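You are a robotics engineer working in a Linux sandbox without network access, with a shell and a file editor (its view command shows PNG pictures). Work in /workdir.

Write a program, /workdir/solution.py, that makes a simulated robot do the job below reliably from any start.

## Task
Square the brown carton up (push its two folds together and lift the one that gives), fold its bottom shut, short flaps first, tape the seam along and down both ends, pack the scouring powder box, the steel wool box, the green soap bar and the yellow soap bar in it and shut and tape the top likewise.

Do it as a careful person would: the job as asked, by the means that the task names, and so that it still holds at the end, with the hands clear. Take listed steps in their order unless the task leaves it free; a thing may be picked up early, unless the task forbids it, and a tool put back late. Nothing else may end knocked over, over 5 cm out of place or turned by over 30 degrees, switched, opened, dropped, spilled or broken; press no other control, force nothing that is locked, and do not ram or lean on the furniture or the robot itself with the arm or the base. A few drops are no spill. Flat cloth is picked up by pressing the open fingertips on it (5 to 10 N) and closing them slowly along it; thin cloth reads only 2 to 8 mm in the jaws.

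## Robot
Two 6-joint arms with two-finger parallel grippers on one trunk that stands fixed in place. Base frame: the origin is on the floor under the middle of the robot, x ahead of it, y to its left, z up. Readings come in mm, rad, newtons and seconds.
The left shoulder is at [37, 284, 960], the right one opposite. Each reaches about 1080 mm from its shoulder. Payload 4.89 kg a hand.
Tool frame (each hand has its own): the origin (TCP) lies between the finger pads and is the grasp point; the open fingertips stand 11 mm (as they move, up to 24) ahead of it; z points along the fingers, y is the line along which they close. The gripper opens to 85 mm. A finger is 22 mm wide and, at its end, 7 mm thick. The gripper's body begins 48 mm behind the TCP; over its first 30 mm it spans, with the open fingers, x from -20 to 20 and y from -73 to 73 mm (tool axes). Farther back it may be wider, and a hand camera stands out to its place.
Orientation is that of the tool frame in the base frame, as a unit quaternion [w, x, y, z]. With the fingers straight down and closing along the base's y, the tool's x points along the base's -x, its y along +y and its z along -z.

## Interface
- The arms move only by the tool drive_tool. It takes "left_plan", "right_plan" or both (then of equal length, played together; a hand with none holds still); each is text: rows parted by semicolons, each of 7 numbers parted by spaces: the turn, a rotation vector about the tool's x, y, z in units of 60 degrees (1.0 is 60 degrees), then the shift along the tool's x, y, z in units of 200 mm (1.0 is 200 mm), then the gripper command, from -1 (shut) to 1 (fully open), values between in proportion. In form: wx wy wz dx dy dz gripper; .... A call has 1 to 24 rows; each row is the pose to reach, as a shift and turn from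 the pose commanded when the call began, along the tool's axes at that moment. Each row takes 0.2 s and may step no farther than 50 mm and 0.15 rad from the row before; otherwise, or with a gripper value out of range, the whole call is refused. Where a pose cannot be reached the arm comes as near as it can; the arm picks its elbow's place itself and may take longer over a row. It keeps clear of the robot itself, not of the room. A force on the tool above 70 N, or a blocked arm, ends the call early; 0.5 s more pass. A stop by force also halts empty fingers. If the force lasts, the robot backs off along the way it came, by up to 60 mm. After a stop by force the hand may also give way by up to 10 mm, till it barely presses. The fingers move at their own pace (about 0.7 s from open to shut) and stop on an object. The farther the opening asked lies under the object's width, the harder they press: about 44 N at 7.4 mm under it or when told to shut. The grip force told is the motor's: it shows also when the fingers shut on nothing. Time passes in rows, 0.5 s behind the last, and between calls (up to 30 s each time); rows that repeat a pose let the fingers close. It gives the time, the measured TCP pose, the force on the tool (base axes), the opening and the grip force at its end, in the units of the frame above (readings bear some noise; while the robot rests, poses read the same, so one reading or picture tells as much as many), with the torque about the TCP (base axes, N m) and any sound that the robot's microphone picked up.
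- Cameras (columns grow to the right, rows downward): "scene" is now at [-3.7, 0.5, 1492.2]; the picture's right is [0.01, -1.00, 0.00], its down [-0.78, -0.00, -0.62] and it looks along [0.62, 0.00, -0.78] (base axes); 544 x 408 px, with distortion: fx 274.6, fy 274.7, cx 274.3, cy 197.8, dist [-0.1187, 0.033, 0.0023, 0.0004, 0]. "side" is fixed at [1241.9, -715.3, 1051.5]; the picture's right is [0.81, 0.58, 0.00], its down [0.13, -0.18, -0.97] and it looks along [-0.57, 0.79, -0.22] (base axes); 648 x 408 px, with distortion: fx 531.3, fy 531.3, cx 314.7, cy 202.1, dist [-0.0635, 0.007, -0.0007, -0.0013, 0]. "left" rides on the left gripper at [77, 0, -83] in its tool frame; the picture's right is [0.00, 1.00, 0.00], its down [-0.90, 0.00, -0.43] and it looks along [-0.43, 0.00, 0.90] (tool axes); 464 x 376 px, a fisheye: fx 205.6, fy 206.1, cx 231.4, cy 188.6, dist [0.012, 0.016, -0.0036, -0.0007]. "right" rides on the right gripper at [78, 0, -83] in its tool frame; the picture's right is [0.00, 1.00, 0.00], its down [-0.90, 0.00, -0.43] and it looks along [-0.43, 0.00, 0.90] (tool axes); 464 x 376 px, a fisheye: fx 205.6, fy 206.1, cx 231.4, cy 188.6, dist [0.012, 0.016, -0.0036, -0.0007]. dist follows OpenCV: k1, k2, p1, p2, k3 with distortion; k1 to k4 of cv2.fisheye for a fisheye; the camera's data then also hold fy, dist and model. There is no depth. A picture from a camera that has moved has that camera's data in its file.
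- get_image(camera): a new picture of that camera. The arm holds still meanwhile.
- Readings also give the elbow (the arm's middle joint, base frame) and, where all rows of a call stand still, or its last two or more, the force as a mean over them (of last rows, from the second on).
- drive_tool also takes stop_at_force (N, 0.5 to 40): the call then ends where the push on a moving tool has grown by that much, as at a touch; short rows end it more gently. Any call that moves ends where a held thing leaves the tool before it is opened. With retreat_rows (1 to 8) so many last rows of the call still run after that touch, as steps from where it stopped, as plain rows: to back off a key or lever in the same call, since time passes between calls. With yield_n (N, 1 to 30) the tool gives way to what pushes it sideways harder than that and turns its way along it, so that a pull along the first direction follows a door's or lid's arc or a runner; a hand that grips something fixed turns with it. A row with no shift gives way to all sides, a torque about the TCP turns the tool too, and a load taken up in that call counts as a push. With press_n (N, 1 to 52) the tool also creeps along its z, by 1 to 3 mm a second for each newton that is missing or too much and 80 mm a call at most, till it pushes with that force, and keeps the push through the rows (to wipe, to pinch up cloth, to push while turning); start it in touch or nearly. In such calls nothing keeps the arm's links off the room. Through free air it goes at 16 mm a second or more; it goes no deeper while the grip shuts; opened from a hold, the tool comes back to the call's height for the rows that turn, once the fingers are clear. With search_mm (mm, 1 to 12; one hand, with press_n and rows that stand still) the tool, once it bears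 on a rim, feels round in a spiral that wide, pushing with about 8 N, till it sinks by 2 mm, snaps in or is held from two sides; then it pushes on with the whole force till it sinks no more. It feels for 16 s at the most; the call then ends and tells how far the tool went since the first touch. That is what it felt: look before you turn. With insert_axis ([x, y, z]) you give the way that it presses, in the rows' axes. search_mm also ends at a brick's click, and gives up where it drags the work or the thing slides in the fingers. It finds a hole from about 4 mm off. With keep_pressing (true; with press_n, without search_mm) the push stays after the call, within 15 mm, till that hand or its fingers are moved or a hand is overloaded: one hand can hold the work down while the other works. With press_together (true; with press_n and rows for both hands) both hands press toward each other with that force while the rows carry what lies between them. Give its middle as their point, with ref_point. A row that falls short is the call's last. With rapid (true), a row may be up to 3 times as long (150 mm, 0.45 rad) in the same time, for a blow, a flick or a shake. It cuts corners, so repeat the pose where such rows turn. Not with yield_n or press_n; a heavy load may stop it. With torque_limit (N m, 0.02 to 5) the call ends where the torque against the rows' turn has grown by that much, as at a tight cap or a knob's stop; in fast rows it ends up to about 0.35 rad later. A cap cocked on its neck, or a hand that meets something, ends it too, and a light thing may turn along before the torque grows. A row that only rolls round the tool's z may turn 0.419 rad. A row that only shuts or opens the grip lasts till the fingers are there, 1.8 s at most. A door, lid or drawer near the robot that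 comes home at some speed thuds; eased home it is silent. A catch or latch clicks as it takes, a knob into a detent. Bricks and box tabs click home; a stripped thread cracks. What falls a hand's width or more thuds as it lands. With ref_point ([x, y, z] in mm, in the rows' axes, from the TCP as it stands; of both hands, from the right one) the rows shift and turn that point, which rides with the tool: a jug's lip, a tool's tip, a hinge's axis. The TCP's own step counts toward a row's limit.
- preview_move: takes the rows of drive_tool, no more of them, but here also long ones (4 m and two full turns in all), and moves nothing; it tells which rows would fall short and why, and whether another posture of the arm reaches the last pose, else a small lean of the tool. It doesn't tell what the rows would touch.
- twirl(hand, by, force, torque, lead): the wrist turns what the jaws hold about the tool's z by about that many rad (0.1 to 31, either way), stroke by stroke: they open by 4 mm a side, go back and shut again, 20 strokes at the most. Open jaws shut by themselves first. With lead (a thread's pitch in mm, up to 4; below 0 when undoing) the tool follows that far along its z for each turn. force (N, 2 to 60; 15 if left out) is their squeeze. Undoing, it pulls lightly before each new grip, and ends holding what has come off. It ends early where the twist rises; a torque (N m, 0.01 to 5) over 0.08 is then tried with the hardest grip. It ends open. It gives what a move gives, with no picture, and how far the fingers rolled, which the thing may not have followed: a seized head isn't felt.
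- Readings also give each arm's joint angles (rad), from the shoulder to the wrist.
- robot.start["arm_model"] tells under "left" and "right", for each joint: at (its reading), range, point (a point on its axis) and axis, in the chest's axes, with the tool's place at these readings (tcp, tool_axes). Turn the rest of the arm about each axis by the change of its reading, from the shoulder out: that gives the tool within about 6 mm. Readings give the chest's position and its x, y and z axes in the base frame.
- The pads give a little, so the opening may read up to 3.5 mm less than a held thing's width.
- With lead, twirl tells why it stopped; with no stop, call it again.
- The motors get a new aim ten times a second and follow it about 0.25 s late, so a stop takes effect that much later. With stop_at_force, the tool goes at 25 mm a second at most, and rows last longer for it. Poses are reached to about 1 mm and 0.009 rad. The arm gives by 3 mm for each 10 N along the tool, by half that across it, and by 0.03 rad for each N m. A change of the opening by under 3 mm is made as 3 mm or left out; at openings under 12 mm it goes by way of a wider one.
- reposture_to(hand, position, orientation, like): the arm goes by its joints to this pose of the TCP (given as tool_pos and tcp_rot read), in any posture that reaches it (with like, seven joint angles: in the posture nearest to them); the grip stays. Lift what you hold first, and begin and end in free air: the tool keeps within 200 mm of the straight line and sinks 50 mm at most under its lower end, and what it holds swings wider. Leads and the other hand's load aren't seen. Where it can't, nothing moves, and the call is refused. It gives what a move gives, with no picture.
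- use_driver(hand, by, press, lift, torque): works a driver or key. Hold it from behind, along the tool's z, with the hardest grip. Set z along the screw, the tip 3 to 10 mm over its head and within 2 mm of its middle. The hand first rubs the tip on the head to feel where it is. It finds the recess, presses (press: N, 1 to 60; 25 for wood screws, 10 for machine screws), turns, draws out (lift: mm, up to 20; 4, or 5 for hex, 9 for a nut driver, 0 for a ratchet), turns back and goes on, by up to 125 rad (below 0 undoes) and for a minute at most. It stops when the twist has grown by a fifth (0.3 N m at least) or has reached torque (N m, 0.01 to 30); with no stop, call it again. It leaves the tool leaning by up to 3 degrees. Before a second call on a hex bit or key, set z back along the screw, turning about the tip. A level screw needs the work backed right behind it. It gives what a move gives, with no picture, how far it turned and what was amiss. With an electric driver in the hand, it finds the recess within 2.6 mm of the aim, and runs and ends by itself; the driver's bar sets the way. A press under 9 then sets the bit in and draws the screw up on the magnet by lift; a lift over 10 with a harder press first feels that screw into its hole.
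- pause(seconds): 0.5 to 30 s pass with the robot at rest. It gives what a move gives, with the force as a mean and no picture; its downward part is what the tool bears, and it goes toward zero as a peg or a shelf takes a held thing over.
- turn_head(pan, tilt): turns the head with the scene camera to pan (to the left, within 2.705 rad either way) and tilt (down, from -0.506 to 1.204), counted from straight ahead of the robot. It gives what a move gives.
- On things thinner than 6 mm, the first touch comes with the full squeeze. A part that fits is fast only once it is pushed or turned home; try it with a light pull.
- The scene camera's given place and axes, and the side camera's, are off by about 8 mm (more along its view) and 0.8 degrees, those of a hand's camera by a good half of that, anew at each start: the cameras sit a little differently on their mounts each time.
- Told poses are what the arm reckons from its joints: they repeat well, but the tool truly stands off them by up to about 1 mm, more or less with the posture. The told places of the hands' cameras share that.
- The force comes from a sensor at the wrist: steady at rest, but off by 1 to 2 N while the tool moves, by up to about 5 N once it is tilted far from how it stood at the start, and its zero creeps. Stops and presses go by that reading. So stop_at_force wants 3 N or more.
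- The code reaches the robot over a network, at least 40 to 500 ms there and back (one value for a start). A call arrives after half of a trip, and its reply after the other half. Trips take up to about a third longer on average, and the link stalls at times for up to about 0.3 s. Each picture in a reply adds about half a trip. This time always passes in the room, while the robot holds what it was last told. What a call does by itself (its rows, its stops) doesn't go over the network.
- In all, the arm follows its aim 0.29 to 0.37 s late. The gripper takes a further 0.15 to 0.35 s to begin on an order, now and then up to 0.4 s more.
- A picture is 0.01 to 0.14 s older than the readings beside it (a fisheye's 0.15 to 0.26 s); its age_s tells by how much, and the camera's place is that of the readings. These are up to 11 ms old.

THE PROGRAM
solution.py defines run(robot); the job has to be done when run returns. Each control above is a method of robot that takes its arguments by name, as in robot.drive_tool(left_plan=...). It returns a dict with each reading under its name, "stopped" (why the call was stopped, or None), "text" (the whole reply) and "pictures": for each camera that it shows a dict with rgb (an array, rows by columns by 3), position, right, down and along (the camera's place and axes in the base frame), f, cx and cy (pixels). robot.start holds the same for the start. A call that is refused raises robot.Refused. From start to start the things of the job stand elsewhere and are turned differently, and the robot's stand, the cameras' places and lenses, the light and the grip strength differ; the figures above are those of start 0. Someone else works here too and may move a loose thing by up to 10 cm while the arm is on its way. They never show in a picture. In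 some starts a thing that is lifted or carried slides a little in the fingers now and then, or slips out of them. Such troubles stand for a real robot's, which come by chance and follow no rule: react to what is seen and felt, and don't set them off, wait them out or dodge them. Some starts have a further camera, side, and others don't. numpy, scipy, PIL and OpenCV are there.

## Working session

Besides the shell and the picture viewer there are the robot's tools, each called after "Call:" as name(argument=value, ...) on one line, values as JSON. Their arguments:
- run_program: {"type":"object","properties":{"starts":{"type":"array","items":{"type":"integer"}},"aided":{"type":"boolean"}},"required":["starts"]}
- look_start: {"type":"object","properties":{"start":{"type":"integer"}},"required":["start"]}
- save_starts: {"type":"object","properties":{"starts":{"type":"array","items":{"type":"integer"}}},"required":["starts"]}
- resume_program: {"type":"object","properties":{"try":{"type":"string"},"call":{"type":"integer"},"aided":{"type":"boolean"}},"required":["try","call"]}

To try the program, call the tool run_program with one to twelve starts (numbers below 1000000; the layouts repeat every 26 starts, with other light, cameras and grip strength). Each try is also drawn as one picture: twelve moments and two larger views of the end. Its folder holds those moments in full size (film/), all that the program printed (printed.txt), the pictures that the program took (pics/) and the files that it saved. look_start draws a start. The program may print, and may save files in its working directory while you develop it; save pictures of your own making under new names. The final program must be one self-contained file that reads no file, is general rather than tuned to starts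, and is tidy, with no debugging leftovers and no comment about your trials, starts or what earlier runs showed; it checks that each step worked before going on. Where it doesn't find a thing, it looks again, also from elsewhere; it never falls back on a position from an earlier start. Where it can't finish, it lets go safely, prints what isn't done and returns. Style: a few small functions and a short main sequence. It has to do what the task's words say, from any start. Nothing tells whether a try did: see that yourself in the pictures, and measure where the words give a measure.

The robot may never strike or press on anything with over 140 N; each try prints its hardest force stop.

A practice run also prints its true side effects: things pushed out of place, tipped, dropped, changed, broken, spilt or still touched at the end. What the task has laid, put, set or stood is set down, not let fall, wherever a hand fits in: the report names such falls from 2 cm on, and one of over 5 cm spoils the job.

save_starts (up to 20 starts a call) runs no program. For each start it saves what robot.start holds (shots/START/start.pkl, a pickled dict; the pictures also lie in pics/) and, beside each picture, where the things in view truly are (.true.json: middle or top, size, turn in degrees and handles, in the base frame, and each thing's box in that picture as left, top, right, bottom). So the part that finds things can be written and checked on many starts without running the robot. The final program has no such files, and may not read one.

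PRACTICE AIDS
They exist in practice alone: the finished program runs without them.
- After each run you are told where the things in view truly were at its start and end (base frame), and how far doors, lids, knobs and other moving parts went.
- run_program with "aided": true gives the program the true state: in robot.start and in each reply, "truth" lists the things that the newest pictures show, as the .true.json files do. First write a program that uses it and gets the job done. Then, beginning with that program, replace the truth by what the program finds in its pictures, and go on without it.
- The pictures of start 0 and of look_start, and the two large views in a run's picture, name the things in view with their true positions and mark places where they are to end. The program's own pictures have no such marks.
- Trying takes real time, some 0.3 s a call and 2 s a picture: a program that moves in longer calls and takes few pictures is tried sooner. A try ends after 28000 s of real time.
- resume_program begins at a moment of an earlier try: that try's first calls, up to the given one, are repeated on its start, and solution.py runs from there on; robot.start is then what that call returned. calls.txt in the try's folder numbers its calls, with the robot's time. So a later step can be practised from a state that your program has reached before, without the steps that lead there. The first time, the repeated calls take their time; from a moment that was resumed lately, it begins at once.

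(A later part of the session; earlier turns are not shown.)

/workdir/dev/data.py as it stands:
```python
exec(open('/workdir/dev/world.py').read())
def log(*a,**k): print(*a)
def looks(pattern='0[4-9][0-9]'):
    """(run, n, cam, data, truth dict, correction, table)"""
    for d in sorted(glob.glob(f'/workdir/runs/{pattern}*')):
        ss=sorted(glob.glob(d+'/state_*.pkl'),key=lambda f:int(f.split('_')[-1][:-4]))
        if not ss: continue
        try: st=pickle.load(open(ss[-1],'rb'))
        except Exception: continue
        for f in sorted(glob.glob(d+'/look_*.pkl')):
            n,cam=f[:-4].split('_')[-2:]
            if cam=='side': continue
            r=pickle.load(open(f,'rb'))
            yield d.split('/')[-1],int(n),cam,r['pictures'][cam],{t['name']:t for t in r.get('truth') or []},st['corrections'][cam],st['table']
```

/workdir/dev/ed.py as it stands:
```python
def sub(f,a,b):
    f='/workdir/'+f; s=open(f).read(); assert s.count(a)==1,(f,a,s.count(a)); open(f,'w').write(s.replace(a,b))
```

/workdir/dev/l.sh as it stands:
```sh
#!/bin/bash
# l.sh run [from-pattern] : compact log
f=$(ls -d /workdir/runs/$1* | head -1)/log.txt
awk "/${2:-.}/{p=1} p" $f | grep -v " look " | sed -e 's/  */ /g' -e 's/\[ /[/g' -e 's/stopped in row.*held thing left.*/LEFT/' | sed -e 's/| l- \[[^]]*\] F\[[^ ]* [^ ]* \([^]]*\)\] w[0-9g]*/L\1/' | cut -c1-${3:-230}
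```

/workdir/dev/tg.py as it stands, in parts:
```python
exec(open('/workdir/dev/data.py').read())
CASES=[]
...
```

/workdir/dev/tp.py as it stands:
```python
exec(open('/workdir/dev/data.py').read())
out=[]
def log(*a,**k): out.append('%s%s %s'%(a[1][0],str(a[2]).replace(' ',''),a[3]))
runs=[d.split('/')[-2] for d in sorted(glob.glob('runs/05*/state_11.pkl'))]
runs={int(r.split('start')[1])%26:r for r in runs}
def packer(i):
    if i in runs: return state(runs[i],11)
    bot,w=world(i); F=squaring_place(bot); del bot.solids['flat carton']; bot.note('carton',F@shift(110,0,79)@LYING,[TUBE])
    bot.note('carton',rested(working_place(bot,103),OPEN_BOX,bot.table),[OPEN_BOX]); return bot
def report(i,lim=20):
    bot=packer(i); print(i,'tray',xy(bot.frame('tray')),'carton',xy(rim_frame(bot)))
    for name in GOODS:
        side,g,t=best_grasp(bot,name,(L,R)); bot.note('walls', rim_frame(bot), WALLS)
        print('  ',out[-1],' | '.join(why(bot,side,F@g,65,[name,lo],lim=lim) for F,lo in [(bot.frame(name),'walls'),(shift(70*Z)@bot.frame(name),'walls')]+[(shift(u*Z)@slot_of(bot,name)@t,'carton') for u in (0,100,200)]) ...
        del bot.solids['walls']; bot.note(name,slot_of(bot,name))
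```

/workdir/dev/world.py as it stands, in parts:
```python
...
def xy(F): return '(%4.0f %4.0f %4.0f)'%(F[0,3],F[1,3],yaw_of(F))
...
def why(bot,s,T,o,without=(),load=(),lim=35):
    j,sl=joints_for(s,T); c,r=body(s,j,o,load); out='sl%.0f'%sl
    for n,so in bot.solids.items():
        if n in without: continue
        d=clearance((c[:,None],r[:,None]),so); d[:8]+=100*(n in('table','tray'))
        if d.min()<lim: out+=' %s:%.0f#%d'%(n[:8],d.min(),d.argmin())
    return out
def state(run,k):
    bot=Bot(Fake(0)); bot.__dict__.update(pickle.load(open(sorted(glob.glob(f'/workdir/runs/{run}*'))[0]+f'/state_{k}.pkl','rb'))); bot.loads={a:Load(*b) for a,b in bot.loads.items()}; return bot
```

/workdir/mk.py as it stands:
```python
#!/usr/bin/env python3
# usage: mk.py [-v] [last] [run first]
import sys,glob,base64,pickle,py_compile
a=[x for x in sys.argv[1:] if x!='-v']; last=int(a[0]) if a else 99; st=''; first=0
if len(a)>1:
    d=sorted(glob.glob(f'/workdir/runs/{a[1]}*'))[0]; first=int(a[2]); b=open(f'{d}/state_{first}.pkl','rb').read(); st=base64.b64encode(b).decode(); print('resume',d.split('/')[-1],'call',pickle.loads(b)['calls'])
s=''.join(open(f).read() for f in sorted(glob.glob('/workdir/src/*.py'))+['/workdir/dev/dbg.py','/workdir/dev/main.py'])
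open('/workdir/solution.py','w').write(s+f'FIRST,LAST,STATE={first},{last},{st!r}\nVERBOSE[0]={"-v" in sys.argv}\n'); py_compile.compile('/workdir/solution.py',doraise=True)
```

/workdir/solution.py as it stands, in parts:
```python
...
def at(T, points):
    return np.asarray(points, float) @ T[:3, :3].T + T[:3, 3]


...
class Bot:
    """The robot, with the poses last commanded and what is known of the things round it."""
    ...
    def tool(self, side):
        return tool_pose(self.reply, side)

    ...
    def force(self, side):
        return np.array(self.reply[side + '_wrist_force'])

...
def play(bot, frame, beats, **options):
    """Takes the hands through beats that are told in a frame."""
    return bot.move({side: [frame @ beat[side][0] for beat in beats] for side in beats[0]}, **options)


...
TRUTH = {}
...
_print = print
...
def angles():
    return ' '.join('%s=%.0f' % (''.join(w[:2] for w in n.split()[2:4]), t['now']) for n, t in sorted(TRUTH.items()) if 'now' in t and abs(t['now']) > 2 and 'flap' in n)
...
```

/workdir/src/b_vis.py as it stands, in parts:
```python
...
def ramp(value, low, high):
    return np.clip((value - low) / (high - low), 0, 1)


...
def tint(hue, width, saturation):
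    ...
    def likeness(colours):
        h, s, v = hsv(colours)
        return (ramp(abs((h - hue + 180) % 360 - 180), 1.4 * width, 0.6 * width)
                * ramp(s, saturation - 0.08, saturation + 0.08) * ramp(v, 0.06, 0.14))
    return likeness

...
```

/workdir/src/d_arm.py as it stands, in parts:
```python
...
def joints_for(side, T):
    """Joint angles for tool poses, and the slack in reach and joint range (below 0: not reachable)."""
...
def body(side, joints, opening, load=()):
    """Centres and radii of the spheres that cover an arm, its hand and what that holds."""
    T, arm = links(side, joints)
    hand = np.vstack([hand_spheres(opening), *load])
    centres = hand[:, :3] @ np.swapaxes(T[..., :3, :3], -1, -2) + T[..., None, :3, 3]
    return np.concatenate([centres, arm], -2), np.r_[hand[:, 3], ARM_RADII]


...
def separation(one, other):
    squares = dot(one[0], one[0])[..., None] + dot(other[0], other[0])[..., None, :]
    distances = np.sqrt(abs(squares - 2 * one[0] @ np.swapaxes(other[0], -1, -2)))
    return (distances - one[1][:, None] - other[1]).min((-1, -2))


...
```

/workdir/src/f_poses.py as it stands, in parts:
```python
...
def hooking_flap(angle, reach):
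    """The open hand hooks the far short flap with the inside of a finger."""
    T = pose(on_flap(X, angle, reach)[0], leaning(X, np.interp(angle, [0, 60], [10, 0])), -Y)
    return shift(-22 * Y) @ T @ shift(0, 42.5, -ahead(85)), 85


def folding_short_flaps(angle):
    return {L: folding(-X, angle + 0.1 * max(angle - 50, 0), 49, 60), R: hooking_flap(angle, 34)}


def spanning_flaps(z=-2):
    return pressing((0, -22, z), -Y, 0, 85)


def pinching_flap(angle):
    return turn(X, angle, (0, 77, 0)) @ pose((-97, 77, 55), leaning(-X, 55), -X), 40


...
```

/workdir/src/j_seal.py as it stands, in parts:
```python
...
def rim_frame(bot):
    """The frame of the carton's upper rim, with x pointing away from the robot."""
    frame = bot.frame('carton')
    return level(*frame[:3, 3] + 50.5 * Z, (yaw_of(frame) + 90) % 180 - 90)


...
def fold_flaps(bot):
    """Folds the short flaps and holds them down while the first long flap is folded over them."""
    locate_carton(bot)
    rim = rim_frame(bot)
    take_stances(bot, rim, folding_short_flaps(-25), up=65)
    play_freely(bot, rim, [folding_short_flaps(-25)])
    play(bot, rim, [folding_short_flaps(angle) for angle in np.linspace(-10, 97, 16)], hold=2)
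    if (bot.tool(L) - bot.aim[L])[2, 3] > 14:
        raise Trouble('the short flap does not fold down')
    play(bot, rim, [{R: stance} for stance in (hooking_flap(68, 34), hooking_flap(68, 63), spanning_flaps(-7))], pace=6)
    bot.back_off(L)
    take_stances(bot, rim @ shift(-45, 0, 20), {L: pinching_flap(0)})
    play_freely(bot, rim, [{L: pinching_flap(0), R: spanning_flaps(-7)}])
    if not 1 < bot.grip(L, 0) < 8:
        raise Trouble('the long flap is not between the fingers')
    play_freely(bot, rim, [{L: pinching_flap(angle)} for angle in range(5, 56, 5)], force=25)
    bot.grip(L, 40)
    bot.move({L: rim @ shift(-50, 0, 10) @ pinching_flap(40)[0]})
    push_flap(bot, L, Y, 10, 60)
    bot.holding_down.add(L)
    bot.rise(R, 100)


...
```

View /workdir/runs/059_start19/film/06_340s.png

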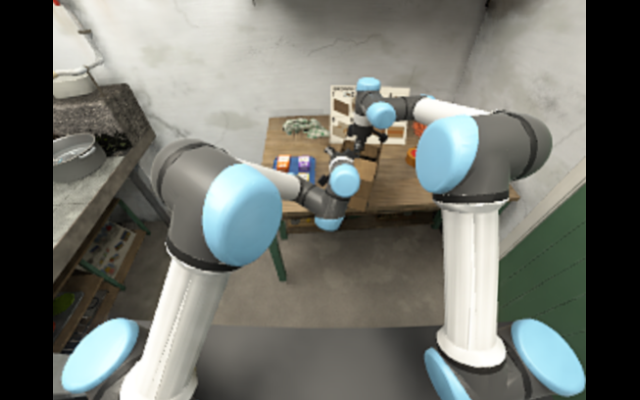

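```bash
cd /workdir && cat > tmp/e.py <<'EOF'
import sys; sys.path.insert(0,'dev')
from ed import sub
sub('src/b_vis.py',"""        return (ramp(abs((h - hue + 180) % 360 - 180), 1.4 * width, 0.6 * width)
                * ramp(s, saturation - 0.08, saturation + 0.08) * ramp(v, 0.06, 0.14))
""","""        off = abs((h - hue + 180) % 360 - 180) / (1 + ramp(v, 0.88, 0.98))  # overexposure shifts hues
        return ramp(off / width, 1.4, 0.6) * ramp(s - saturation, -0.08, 0.08) * ramp(v, 0.06, 0.14)
""")
EOF
python3 tmp/e.py; ./mk.py; cat > tmp/p.py <<'EOF'
exec(open('/workdir/dev/data.py').read())
np.set_printoptions(precision=2)
for run in ('059_start19','059_start18','059_start15'):
  bot=state(run,6); rim=rim_frame(bot); print(run,xy(rim))
  for a in range(0,56,11):
    j,s=joints_for(L,rim@pinching_flap(a)[0]); print(a,j,'%.0f'%s, '%.0f'%separation(body(L,j,4),body(R,joints_for(R,rim@spanning_flaps(-2)[0])[0],85)), why(bot,L,rim@pinching_flap(a)[0],4,['carton']))
EOF
python3 tmp/p.py; dev/l.sh 059_start19 "#118" 220 | head -14
```

```text
059_start19 ( 772 -124  -21)
0 [0.44 0.61 1.75 3.33 1.64 0.05] 209 69 sl209
11 [ 0.5   0.64  1.72  3.31  1.8  -0.08] 217 60 sl217
22 [ 0.56  0.68  1.67  3.32  1.95 -0.2 ] 189 52 sl189
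33 [ 0.62  0.74  1.63  3.34  2.1  -0.34] 159 47 sl159
44 [ 0.66  0.81  1.57  3.39  2.24 -0.5 ] 132 43 sl132
55 [ 0.7   0.89  1.5   3.48  2.36 -0.69] 107 42 sl107
059_start18 ( 758 -140  -19)
0 [0.5  0.6  1.75 3.31 1.71 0.1 ] 210 69 sl210
11 [ 0.56  0.63  1.7   3.28  1.87 -0.02] 205 60 sl205
22 [ 0.62  0.68  1.65  3.27  2.03 -0.14] 174 52 sl174
33 [ 0.67  0.74  1.6   3.28  2.18 -0.28] 144 47 sl144
44 [ 0.71  0.81  1.54  3.32  2.32 -0.44] 117 43 sl117
55 [ 0.74  0.9   1.47  3.4   2.44 -0.63] 92 42 sl92
059_start15 ( 690   82  -29)
0 [-0.02  0.3   2.25  3.45  1.15 -0.32] 110 69 sl110
11 [ 0.06  0.32  2.26  3.53  1.31 -0.41] 108 60 sl108
22 [ 0.14  0.36  2.26  3.63  1.48 -0.52] 108 52 sl108
33 [ 0.22  0.42  2.26  3.74  1.64 -0.63] 109 47 sl109
44 [ 0.29  0.5   2.24  3.88  1.79 -0.77] 112 43 sl112
55 [ 0.35  0.6   2.21  4.02  1.91 -0.93] 118 42 sl118
#118 t=363 | r8 [471 -420 1090] F[-0.1 0.7 1.4] w85 
#119 t=365 | l5 [606 -111 1025] F[2. 0.5 -1.2] w60 
#120 t=370 | r13 [835 -192 1023] F[0.2 -0.4 0.5] w85 
#121 t=374 | l2 [607 -112 960] F[1.7 0.8 -1.2] w60 | r2 [835 -192 959] F[0. -0.6 0.4] w85 
#122 t=378 | l18 [686 -130 923] F[0.4 0.9 2.4] w60 | r18 [784 -179 923] F[0.3 0.2 4.8] w86 
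#123 t=382 | r14 [750 -171 921] F[3.2 -1.5 4.5] w86 
#124 t=383 | l2 [653 -123 970] F[2.2 0.6 -2. ] w60 
#125 t=388 | l4 [637 -39 984] F[2.3 1.6 -1.8] w40 
#126 t=390 | l2 [681 -50 965] F[2.5 1.5 -1.9] w40 | r2 [749 -170 920] F[0.1 -0.3 4.3] w85 
#127 t=393 | l3 [681 -50 965] F[2.5 0.7 -1.8] w4g29 
#128 t=396 | l11 [670 -93 944] F[4.6 4.7 4.6] w4g29 
#129 t=398 | l3 [670 -93 945] F[2.1 4.8 3.2] w40 
#130 t=399 | l2 [623 -72 962] F[2. 2.1 -1. ] w40 
#131 t=407 | l21 [786 -29 979] F[-0.1 0.2 -1.1] w60 
```

```bash
cd /workdir && grep -E "^ *(10[6-9]|110)\b" runs/059_start19/calls.txt | cut -c1-400; grep -E "^#(108|109) " runs/059_start19/log.txt | cut -c1-420; python3 - <<'EOF'
import cv2
a=cv2.imread('/workdir/runs/059_start19/film/06_340s.png')[80:230,270:450]
cv2.imwrite('/workdir/tmp/a.png',cv2.resize(a,None,fx=5,fy=5,interpolation=cv2.INTER_CUBIC))
EOF
```

```text
106 335.3 s drive_tool
107 337.4 s drive_tool
108 340.4 s drive_tool
109 343.0 s drive_tool
110 344.4 s drive_tool
#108 t=340 | l11 [689 -58 969] F[-1.9  1.7  5.1] w21g32 | r- [ 764 -145  922] F[3.1 0.4 4.8] w85 touch 
#109 t=343 | l3 [688 -58 971] F[ 2.3  2.3 -1. ] w40   left hand out of reach, a: row 1 (row 1: the arm can't take that pose from this posture; short by 0.0 mm and 0.07 rad)
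```

View /workdir/tmp/a.png

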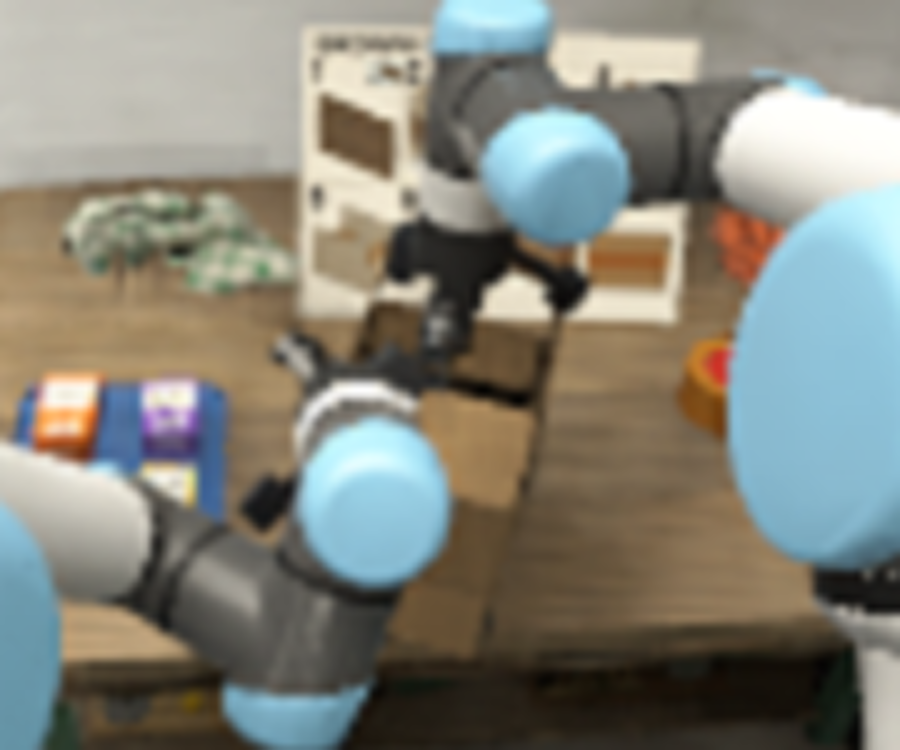

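```bash
cd /workdir && cat > dev/drift.py <<'EOF'
import sys,re
exec(open('/workdir/dev/data.py').read())
for d in sorted(glob.glob(f'/workdir/runs/{sys.argv[1]}*')):
    txt=open(d+'/log.txt').read(); steps={int(s.split()[0]):s for s in txt.split('STEP ')[1:]}; out=d.split('start')[1].rjust(3)
    for a,b in ((6,8),(16,18)):
        if b not in steps: continue
        def tr(s):
            m=re.findall(r'carton [\d.]+ \[([^\]]*)\] corner .* e \[([^\]]*)\]',s)
            if not m: return None,None
            p,e=(np.array(x.split(),float) for x in m[0]); return p-e,e
        (p,e),(q,f)=tr(steps[a]),tr(steps[b]); Rm=rim_frame(state(d.split('/')[-1],a))[:3,:3]
        F=re.findall(r'\| r1[3-6] \[[^\]]*\] F\[([^\]]*)\] w8',steps[a].split('l18')[1])
        if p is not None and q is not None: out+='  | err %s moved %s err %s F %s'%((e@Rm)[:2].round(),((q-p)@Rm)[:2].round(),(f@Rm)[:2].round(),(np.array(F[0].split(),float)@Rm).round(1))
    print(out)
EOF
python3 dev/drift.py '05[89]'
```

```text
  2  | err [-0. -1.] moved [-17.  -3.] err [ 0. -3.] F [ 3.3 -0.5  5.1]  | err [ 1. -2.] moved [-1.  1.] err [ 2. -2.] F [ 1.7 -0.3  3.3]
  3  | err [-1. -0.] moved [-12.  -4.] err [0. 0.] F [ 1.5 -0.7  4.2]  | err [-0.  1.] moved [-3.  1.] err [3. 0.] F [ 1.8 -0.3  3.1]
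  4  | err [-3. -1.] moved [-13.  -1.] err [-0. -2.] F [1.  0.4 3.2]  | err [-1. -2.] moved [-2. -1.] err [ 1. -1.] F [1.3 0.7 3. ]
  5  | err [ 0. -1.] moved [-14.  -3.] err [ 1. -2.] F [ 2.3 -1.   4. ]  | err [ 1. -0.] moved [-1.  1.] err [-0. -1.] F [ 1.6 -0.5  3.2]
  7  | err [0. 0.] moved [-18.  -3.] err [-0. -2.] F [ 2.4 -0.5  4.8]  | err [-2. -1.] moved [-1. -0.] err [0. 0.] F [ 0.2 -0.2  1.3]
  8  | err [ 0. -1.] moved [-14.  -5.] err [ 2. -1.] F [ 2.1 -0.   4.2]  | err [ 0. -1.] moved [-2. -1.] err [ 2. -1.] F [2.  0.5 3.1]
 12  | err [1. 0.] moved [-12.  -2.] err [1. 0.] F [ 2.9 -1.1  4.8]  | err [2. 0.] moved [ 1. -0.] err [1. 0.] F [2.  0.1 4.1]
 13  | err [ 2. -4.] moved [-14.  -4.] err [-0. -4.] F [1.6 0.8 3.4]  | err [ 0. -4.] moved [-1. -1.] err [ 0. -4.] F [1.3 0.8 3.7]
 14  | err [ 4. -1.] moved [-11.  -4.] err [ 2. -1.] F [ 2.8 -0.3  5.2]  | err [ 2. -2.] moved [ 0. -1.] err [1. 0.] F [1.8 0.3 2.9]
 15  | err [-0. -1.] moved [-17.  -4.] err [ 0. -2.] F [ 3.3 -0.1  5.1]  | err [-0. -1.] moved [-4.  0.] err [ 1. -2.] F [1.  0.3 4.1]
 16  | err [-2. -3.] moved [-15.  -6.] err [ 0. -3.] F [ 2.3 -0.2  4. ]  | err [-3. -4.] moved [-2. -3.] err [ 1. -3.] F [1.8 0.8 2.6]
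 17  | err [-1. -1.] moved [-15.  -1.] err [ 0. -2.] F [ 2.9 -1.7  6.1]  | err [-1. -2.] moved [-1.  1.] err [ 0. -1.] F [1.9 0.  2.7]
 18  | err [-1.  1.] moved [-15.  -2.] err [-1. -1.] F [ 2.5 -0.5  4.8]
 19  | err [ 3. -1.] moved [-10. -36.] err [ 2. -2.] F [ 3.3 -0.6  5. ]
```

```bash
cd /workdir && cat > dev/trace.py <<'EOF'
_drive = Bot.drive; SEEN = {}
def traced(self, rows, **o):
    r = _drive(self, rows, **o); TRUTH.clear()
    for c in ('scene', L): self.robot.get_image(camera=c)
    t = TRUTH.get('brown carton inside'); Rm = rim_frame(self)[:3, :3]; out = ''
    for n, t in TRUTH.items():
        if n.endswith('wall') or n in ('brown carton', 'brown carton inside'):
            p = np.array(t.get('centre') or t.get('top'), float); out += ' %s%s' % (n[13:15], ((p - SEEN.setdefault(n, p)) @ Rm)[:2].round())
    _print(' '.join('%s%d %s F%s' % (s[0], len(rows.get(s, ())), at(inv(rim_frame(self)), self.tool(s)[:3, 3]).round(), (self.force(s) @ Rm).round(1)) for s in rows), out, angles())
    return r
Bot.drive = traced
EOF
./mk.py 7 059_start19 6; cat dev/trace.py >> solution.py
```

```text
resume 059_start19 call 93
```

Call:
resume_program(try="059_start19", call=93, aided=true)

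```text
start 19: the program ran to its end; ended at 397 s after 80 calls; force stops 0; side effects: carton back bottom is still touched; carton front bottom is still touched; picture: runs/060_start19/film.png
truly, at the start (base frame, mm): brown carton middle [803.0, -157.0, 739.0], turned -67.0 degrees; scouring powder box middle [902.0, 192.0, 761.0], turned -91.0 degrees; brown carton inside top [762.0, -174.0, 816.0], turned -67.0 degrees; steel wool box middle [902.0, 92.0, 760.0], turned -87.0 degrees; green soap bar middle [778.0, 191.0, 757.0], turned -88.0 degrees; yellow soap bar middle [778.0, 91.0, 757.0], turned -93.0 degrees; blue tray middle [840.0, 141.0, 744.0], turned -90.0 degrees; brown carton front bottom flap middle [721.0, -191.0, 739.0], turned to 0.0 degrees (shut 90.0, open 0.0); brown carton left bottom flap middle [711.0, -157.0, 746.0], turned to 0.0 degrees (shut 90.0, open 0.0); brown carton back bottom flap middle [779.0, -329.0, 749.0], turned to 0.0 degrees (shut 90.0, open 0.0); brown carton right bottom flap middle [796.0, -360.0, 742.0], turned to -0.0 degrees (shut 90.0, open 0.0); brown carton left wall middle [790.0, -124.0, 746.0], turned to 2.0 degrees (shut 90.0, open 0.0); brown carton back wall middle [861.0, -295.0, 749.0], turned to 178.0 degrees (shut 90.0, open 0.0); brown carton left top flap middle [868.0, -92.0, 746.0], turned to 0.0 degrees (shut 90.0, open 0.0)
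truly, at the end (base frame, mm): brown carton middle [785.0, -49.0, 864.0], turned 160.0 degrees; scouring powder box middle [902.0, 192.0, 761.0], turned -91.0 degrees; brown carton inside top [759.0, -121.0, 909.0], turned 160.0 degrees; steel wool box middle [902.0, 92.0, 760.0], turned -87.0 degrees; green soap bar middle [778.0, 191.0, 757.0], turned -88.0 degrees; yellow soap bar middle [778.0, 91.0, 757.0], turned -93.0 degrees; brown carton right bottom flap middle [686.0, -96.0, 911.0], turned to 89.7 degrees (shut 90.0, open 0.0); brown carton back bottom flap middle [740.0, -155.0, 915.0], turned to 89.6 degrees (shut 90.0, open 0.0); brown carton front bottom flap middle [772.0, -85.0, 916.0], turned to 88.5 degrees (shut 90.0, open 0.0); brown carton right wall middle [651.0, -82.0, 864.0], turned to 87.7 degrees (shut 90.0, open 0.0); brown carton back wall middle [727.0, -191.0, 864.0], turned to 92.3 degrees (shut 90.0, open 0.0); brown carton left bottom flap middle [826.0, -144.0, 911.0], turned to 89.7 degrees (shut 90.0, open 0.0); brown carton right top flap middle [651.0, -82.0, 779.0], turned to -0.0 degrees (shut 90.0, open 0.0); brown carton left wall middle [861.0, -158.0, 864.0], turned to 87.7 degrees (shut 90.0, open 0.0); brown carton back top flap middle [727.0, -190.0, 775.0], turned to 1.3 degrees (shut 90.0, open 0.0); brown carton front top flap middle [785.0, -50.0, 775.0], turned to 1.8 degrees (shut 90.0, open 0.0)
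truly, parts that move: brown carton front bottom flap turns from 90 (shut) to 0 (open) degrees: 0 at the start, 0 to 90.3 on the way, 88.5 at the end; brown carton left bottom flap turns from 90 (shut) to 0 (open) degrees: 0 at the start, 0 to 93.5 on the way, 89.7 at the end; brown carton back bottom flap turns from 90 (shut) to 0 (open) degrees: 0 at the start, 0 to 90.3 on the way, 89.6 at the end; brown carton right bottom flap turns from 90 (shut) to 0 (open) degrees: -0 at the start, -0 to 96.5 on the way, 89.7 at the end; brown carton left wall turns from 90 (shut) to 0 (open) degrees: 2 at the start, 2 to 135 on the way, 87.7 at the end; brown carton back wall turns from 90 (shut) to 0 (open) degrees: 178 at the start, 45 to 178 on the way, 92.3 at the end; brown carton left top flap turns from 90 (shut) to 0 (open) degrees: 0 at the start, 0 to 0 on the way, 0 at the end; brown carton back top flap turns from 90 (shut) to 0 (open) degrees: 0 at the start, 0 to 3.1 on the way, 1.3 at the end
1.] ba[-17.  -1.] ri[-11.   2.] le[-12.  -5.] lebo=92 ribo=96
l2 [-108.   -0.   60.] F[ 1.4  1.2 -2. ]  [-7. -1.] in[-9. -1.] ba[-17.  -1.] ri[-11.   2.] le[-12.  -5.] lebo=92 ribo=87
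l4 [-144.   77.   75.] F[ 1.5  1.4 -2.6]  [-7. -1.] in[-9. -1.] ba[-17.  -1.] le[-13.  -4.] ri[-11.   2.] lebo=92 ribo=87
l2 [-98.  77.  56.] F[ 2.3  2.9 -2.4] r2 [ -0. -21.   6.] F[ 1.3 -0.5  5.2]  [-7. -1.] in[-9. -1.] ba[-17.  -1.] le[-13.  -4.] ri[-11.   2.] lebo=92 ribo=87
l3 [-98.  77.  55.] F[ 2.1  3.9 -2.5]  [-7. -1.] in[-9. -1.] ba[-17.  -1.] le[-13.  -4.] ri[-12.   2.] lebo=92 ribo=87
l11 [-98.  31.  32.] F[-1.5  4.2 -1.7]  [-8. -2.] in[-9. -1.] ba[-16.  -2.] ri[-12.   1.] le[-12.  -5.] frbo=54 lebo=92 ribo=87
l3 [-98.  33.  35.] F[3.7 4.9 7. ]  [-9. -4.] in[-10.  -4.] ba[-16.  -4.] ri[-13.  -3.] le[-13.  -5.] frbo=36 lebo=92 ribo=87
l2 [-148.   41.   52.] F[ 1.5  2.8 -1.2]  [-11.  -3.] in[-12.  -3.] ba[-16.  -3.] le[-13.  -4.] ri[-13.  -3.] frbo=26 lebo=93 ribo=88
l20 [ -1. 123.  70.] F[ 0.1  0.8 -0.5]  [-11.  -3.] in[-12.  -3.] ba[-16.  -4.] le[-13.  -4.] ri[-14.  -3.] frbo=26 lebo=93 ribo=88
l21 [-1. 32. 22.] F[0.8 2.7 5.7]  [-11.  -4.] in[-11.  -4.] ba[-17.  -4.] le[-14.  -5.] ri[-13.  -4.] bato=3 frbo=90 lebo=94 ribo=90
r3 [ -1. -22. 104.] F[ 0.6 -0.3 -0.1]  [-11.  -4.] in[-11.  -4.] le[-14.  -5.] ba[-16.  -5.] ri[-13.  -4.] bato=3 frbo=90 lebo=90 ribo=90
l1 [-0. 32. 22.] F[-1.   1.  11.9]  [-11.  -5.] in[-11.  -5.] le[-14.  -5.] ba[-16.  -5.] ri[-13.  -4.] bato=3 frbo=90 lebo=90 ribo=90
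r6 [  -1. -125.   73.] F[-0.6 -0.4  2.1]  [-11.  -5.] in[-11.  -5.] le[-14.  -5.] ba[-16.  -5.] ri[-13.  -5.] bato=3 frbo=90 lebo=90 ribo=90
r24 [ -0. -34.  25.] F[-0.6 -4.  10.2]  [-11.  -3.] in[-11.  -3.] ba[-16.  -3.] le[-14.  -3.] ri[-13.  -3.] babo=90 frbo=90 lebo=90 ribo=90
l1 [-1. 31. 46.] F[-0.6  1.   0.3]  [-11.  -2.] in[-11.  -2.] ba[-16.  -2.] le[-14.  -2.] ri[-13.  -2.] babo=87 frbo=64 frto=2 lebo=89 ribo=90
l1 [-0. 31. 44.] F[-0.4  0.5  1. ]  [-11.  -1.] in[-11.  -2.] ba[-16.  -2.] le[-14.  -2.] ri[-14.  -1.] babo=87 frbo=65 frto=2 lebo=89 ribo=90
l12 [-70.   8.  70.] F[ 1.3  0.9 -1. ]  [-11.  -1.] in[-11.  -1.] ba[-16.  -2.] le[-14.  -2.] ri[-14.  -1.] babo=87 frbo=53 frto=2 lebo=89 ribo=90
l6 [-69.  -1.  17.] F[ 1.5  1.4 10. ]  [-11.  -2.] in[-11.  -2.] ba[-16.  -2.] ri[-13.  -2.] le[-14.  -2.] babo=90 frbo=88 lebo=90 ribo=90
r2 [ -0. -68.  74.] F[-0.5 -0.5  1.5]  [-11.  -2.] in[-11.  -2.] ri[-13.  -2.] ba[-16.  -2.] le[-14.  -2.] babo=90 frbo=88 lebo=90 ribo=90
```

```bash
cd /workdir && sed -n 6,8p runs/060_start19/printed.txt
```

```text
l2 [-156.    0.   49.] F[ 1.1  1.3 -1.5] r2 [ 88. -22.  44.] F[ 0.2 -0.2  0.3]  [0. 0.] in[0. 0.] le[0. 0.] ri[0. 0.] ba[0. 0.] 
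l18 [-73.  -0.  13.] F[0.2 1.6 2.4] r18 [ 36. -22.   9.] F[ 1.1 -0.1  6.9]  [-4. -0.] in[-4. -0.] ri[-5.  0.] ba[-6. -0.] le[-5.  0.] lebo=82 ribo=96
r14 [  1. -22.   6.] F[ 3.1 -0.6  5. ]  [-7. -2.] in[-9. -1.] ba[-17.  -1.] ri[-11.   2.] le[-12.  -5.] lebo=92 ribo=96
```

```bash
cd /workdir && cat > tmp/e.py <<'EOF'
import sys; sys.path.insert(0,'dev')
from ed import sub
sub('src/f_poses.py',"max(angle - 50, 0), 49, 60), R: hooking_flap(angle, 34)}","max(angle - 50, 0), 47, 60), R: hooking_flap(angle, 40)}")
sub('src/j_seal.py',"""    play(bot, rim, [{R: stance} for stance in (hooking_flap(68, 34), hooking_flap(68, 63), spanning_flaps(-7))], pace=6)
""","""    step_over = [hooking_flap(angle, reach) for angle, reach in ((70, 40), (45, 40), (45, 63), (62, 65), (78, 67))]
    play(bot, rim, [{R: stance} for stance in (*step_over, spanning_flaps(-7))], pace=8)
""")
sub('src/j_seal.py',"force=25)","force=18)")
EOF
python3 tmp/e.py; ./mk.py 6 059_start19 6; cat dev/trace.py >> solution.py
```

```text
resume 059_start19 call 93
```

Call:
resume_program(try="059_start19", call=93, aided=true)

```text
start 19: the program ran to its end; ended at 371 s after 56 calls; force stops 0; side effects: carton front bottom is still touched; picture: runs/061_start19/film.png
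truly, at the start (base frame, mm): brown carton middle [803.0, -157.0, 739.0], turned -67.0 degrees; scouring powder box middle [902.0, 192.0, 761.0], turned -91.0 degrees; brown carton inside top [762.0, -174.0, 816.0], turned -67.0 degrees; steel wool box middle [902.0, 92.0, 760.0], turned -87.0 degrees; green soap bar middle [778.0, 191.0, 757.0], turned -88.0 degrees; yellow soap bar middle [778.0, 91.0, 757.0], turned -93.0 degrees; blue tray middle [840.0, 141.0, 744.0], turned -90.0 degrees; brown carton front bottom flap middle [721.0, -191.0, 739.0], turned to 0.0 degrees (shut 90.0, open 0.0); brown carton left bottom flap middle [711.0, -157.0, 746.0], turned to 0.0 degrees (shut 90.0, open 0.0); brown carton back bottom flap middle [779.0, -329.0, 749.0], turned to 0.0 degrees (shut 90.0, open 0.0); brown carton right bottom flap middle [796.0, -360.0, 742.0], turned to -0.0 degrees (shut 90.0, open 0.0); brown carton left wall middle [790.0, -124.0, 746.0], turned to 2.0 degrees (shut 90.0, open 0.0); brown carton back wall middle [861.0, -295.0, 749.0], turned to 178.0 degrees (shut 90.0, open 0.0); brown carton left top flap middle [868.0, -92.0, 746.0], turned to 0.0 degrees (shut 90.0, open 0.0)
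truly, at the end (base frame, mm): brown carton middle [790.0, -52.0, 864.0], turned 161.0 degrees; scouring powder box middle [902.0, 192.0, 761.0], turned -91.0 degrees; brown carton inside top [765.0, -125.0, 909.0], turned 161.0 degrees; steel wool box middle [902.0, 92.0, 760.0], turned -87.0 degrees; green soap bar middle [778.0, 191.0, 757.0], turned -88.0 degrees; yellow soap bar middle [778.0, 91.0, 757.0], turned -93.0 degrees; brown carton front bottom flap middle [777.0, -88.0, 915.0], turned to 90.0 degrees (shut 90.0, open 0.0); brown carton left bottom flap middle [834.0, -148.0, 911.0], turned to 89.7 degrees (shut 90.0, open 0.0); brown carton back bottom flap middle [738.0, -197.0, 953.0], turned to -0.0 degrees (shut 90.0, open 0.0); brown carton right bottom flap middle [694.0, -101.0, 911.0], turned to 89.7 degrees (shut 90.0, open 0.0); brown carton left wall middle [869.0, -161.0, 864.0], turned to 89.1 degrees (shut 90.0, open 0.0); brown carton back wall middle [738.0, -197.0, 864.0], turned to 90.9 degrees (shut 90.0, open 0.0); brown carton right wall middle [658.0, -88.0, 864.0], turned to 89.1 degrees (shut 90.0, open 0.0); brown carton front top flap middle [790.0, -52.0, 775.0], turned to -0.4 degrees (shut 90.0, open 0.0); brown carton left top flap middle [869.0, -161.0, 779.0], turned to 0.0 degrees (shut 90.0, open 0.0); brown carton back top flap middle [738.0, -195.0, 775.0], turned to 2.0 degrees (shut 90.0, open 0.0)
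truly, parts that move: brown carton front bottom flap turns from 90 (shut) to 0 (open) degrees: 0 at the start, -0.1 to 90 on the way, 90 at the end; brown carton left bottom flap turns from 90 (shut) to 0 (open) degrees: 0 at the start, 0 to 92.3 on the way, 89.7 at the end; brown carton back bottom flap turns from 90 (shut) to 0 (open) degrees: 0 at the start, 0 to 0 on the way, -0 at the end; brown carton right bottom flap turns from 90 (shut) to 0 (open) degrees: -0 at the start, -0 to 96.5 on the way, 89.7 at the end; brown carton left wall turns from 90 (shut) to 0 (open) degrees: 2 at the start, 2 to 89.6 on the way, 89.1 at the end; brown carton back wall turns from 90 (shut) to 0 (open) degrees: 178 at the start, 90.4 to 178 on the way, 90.9 at the end; brown carton left top flap turns from 90 (shut) to 0 (open) degrees: 0 at the start, 0 to 0 on the way, 0 at the end; brown carton right wall turns from 90 (shut) to 0 (open) degrees: 89.6 at the start, 88.7 to 89.6 on the way, 89.1 at the end
l1 [-123.   36.  229.] F[ 1.3  0.3 -0.9]  [0. 0.] in[0. 0.] ri[0. 0.] ba[0. 0.] le[0. 0.] 
r12 [-127. -119.  203.] F[-0.6  0.4  1.1]  [0. 0.] in[0. 0.] ri[0. 0.] ba[0. 0.] le[0. 0.] 
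r7 [-178. -382.  174.] F[-0.6  0.3  1.2]  [0. 0.] in[0. 0.] ri[0. 0.] ba[0. 0.] le[0. 0.] 
l3 [-155.   -0.  113.] F[ 1.4  0.8 -1.6]  [0. 0.] in[0. 0.] ri[0. 0.] ba[0. 0.] le[0. 0.] 
r14 [ 90. -22. 114.] F[-0.1 -0.5  0.4]  [0. 0.] in[0. 0.] le[0. 0.] ri[0. 0.] ba[0. 0.] 
l2 [-155.    0.   48.] F[ 1.6  1.1 -1.8] r2 [ 90. -22.  49.] F[ 0.3 -0.3  0.2]  [0. 0.] in[0. 0.] le[0. 0.] ri[0. 0.] ba[0. 0.] 
l18 [-75.  -0.  13.] F[0.7 1.  2.1] r18 [ 30. -21.   7.] F[ 0.7 -0.8  5.5]  [-2.  0.] in[-2.  0.] ri[-3. -0.] ba[-4. -0.] le[-3. -0.] lebo=86 ribo=96
r18 [ -0. -22.   5.] F[ 1.9 -0.6  3.2]  [-2.  0.] in[-2.  0.] ri[-3. -0.] ba[-4. -0.] le[-4. -0.] lebo=92 ribo=96
l2 [-110.   -0.   60.] F[ 1.8  1.2 -1.6]  [-2.  0.] in[-2.  0.] ba[-4.  0.] ri[-3. -0.] le[-4. -0.] lebo=92 ribo=92
l4 [-143.   77.   75.] F[ 2.   2.  -2.8]  [-2.  0.] in[-2.  0.] ba[-4.  0.] le[-4. -0.] ri[-3. -0.] lebo=92 ribo=92
l2 [-98.  76.  56.] F[ 2.2  2.  -2.5] r2 [ -1. -21.   6.] F[ 1.  -0.4  4.3]  [-2.  0.] in[-2.  0.] ba[-4.  0.] le[-4. -0.] ri[-3. -0.] lebo=92 ribo=92
l3 [-97.  77.  55.] F[ 1.8  1.7 -1.8]  [-2.  0.] in[-2.  0.] ba[-5.  0.] le[-4. -0.] ri[-4.  1.] lebo=92 ribo=92
l11 [-98.  32.  32.] F[3.7 4.  1.1]  [-4.  1.] in[-4.  1.] ba[-5.  0.] ri[-4.  2.] le[-4. -0.] frbo=54 lebo=92 ribo=92
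l3 [-98.  32.  32.] F[ 2.5  4.8 -1. ]  [-5. -1.] in[-4. -0.] ba[-5. -1.] ri[-5. -2.] le[-5.  0.] frbo=38 lebo=92 ribo=92
l2 [-148.   41.   52.] F[ 1.6  2.6 -1.5]  [-6. -0.] in[-5. -1.] ba[-4. -0.] ri[-5. -2.] le[-6.  1.] frbo=26 lebo=92 ribo=92
l20 [ -0. 123.  71.] F[ 0.8  0.4 -1.1]  [-6. -0.] in[-5. -1.] ba[-4. -0.] le[-6.  1.] ri[-5. -2.] frbo=26 lebo=92 ribo=92
l21 [-0. 32. 22.] F[1.3 2.7 4.9]  [-6. -2.] in[-4. -3.] ba[-4. -3.] le[-5. -1.] ri[-5. -4.] frbo=90 lebo=92 ribo=92
r3 [ -1. -22. 104.] F[ 0.2 -0.  -0.4]  [-5. -3.] in[-4. -4.] le[-6. -2.] ba[-4. -4.] ri[-5. -5.] frbo=90 lebo=90 ribo=90
```

```bash
cd /workdir && ./mk.py
```

```text
(no output)
```

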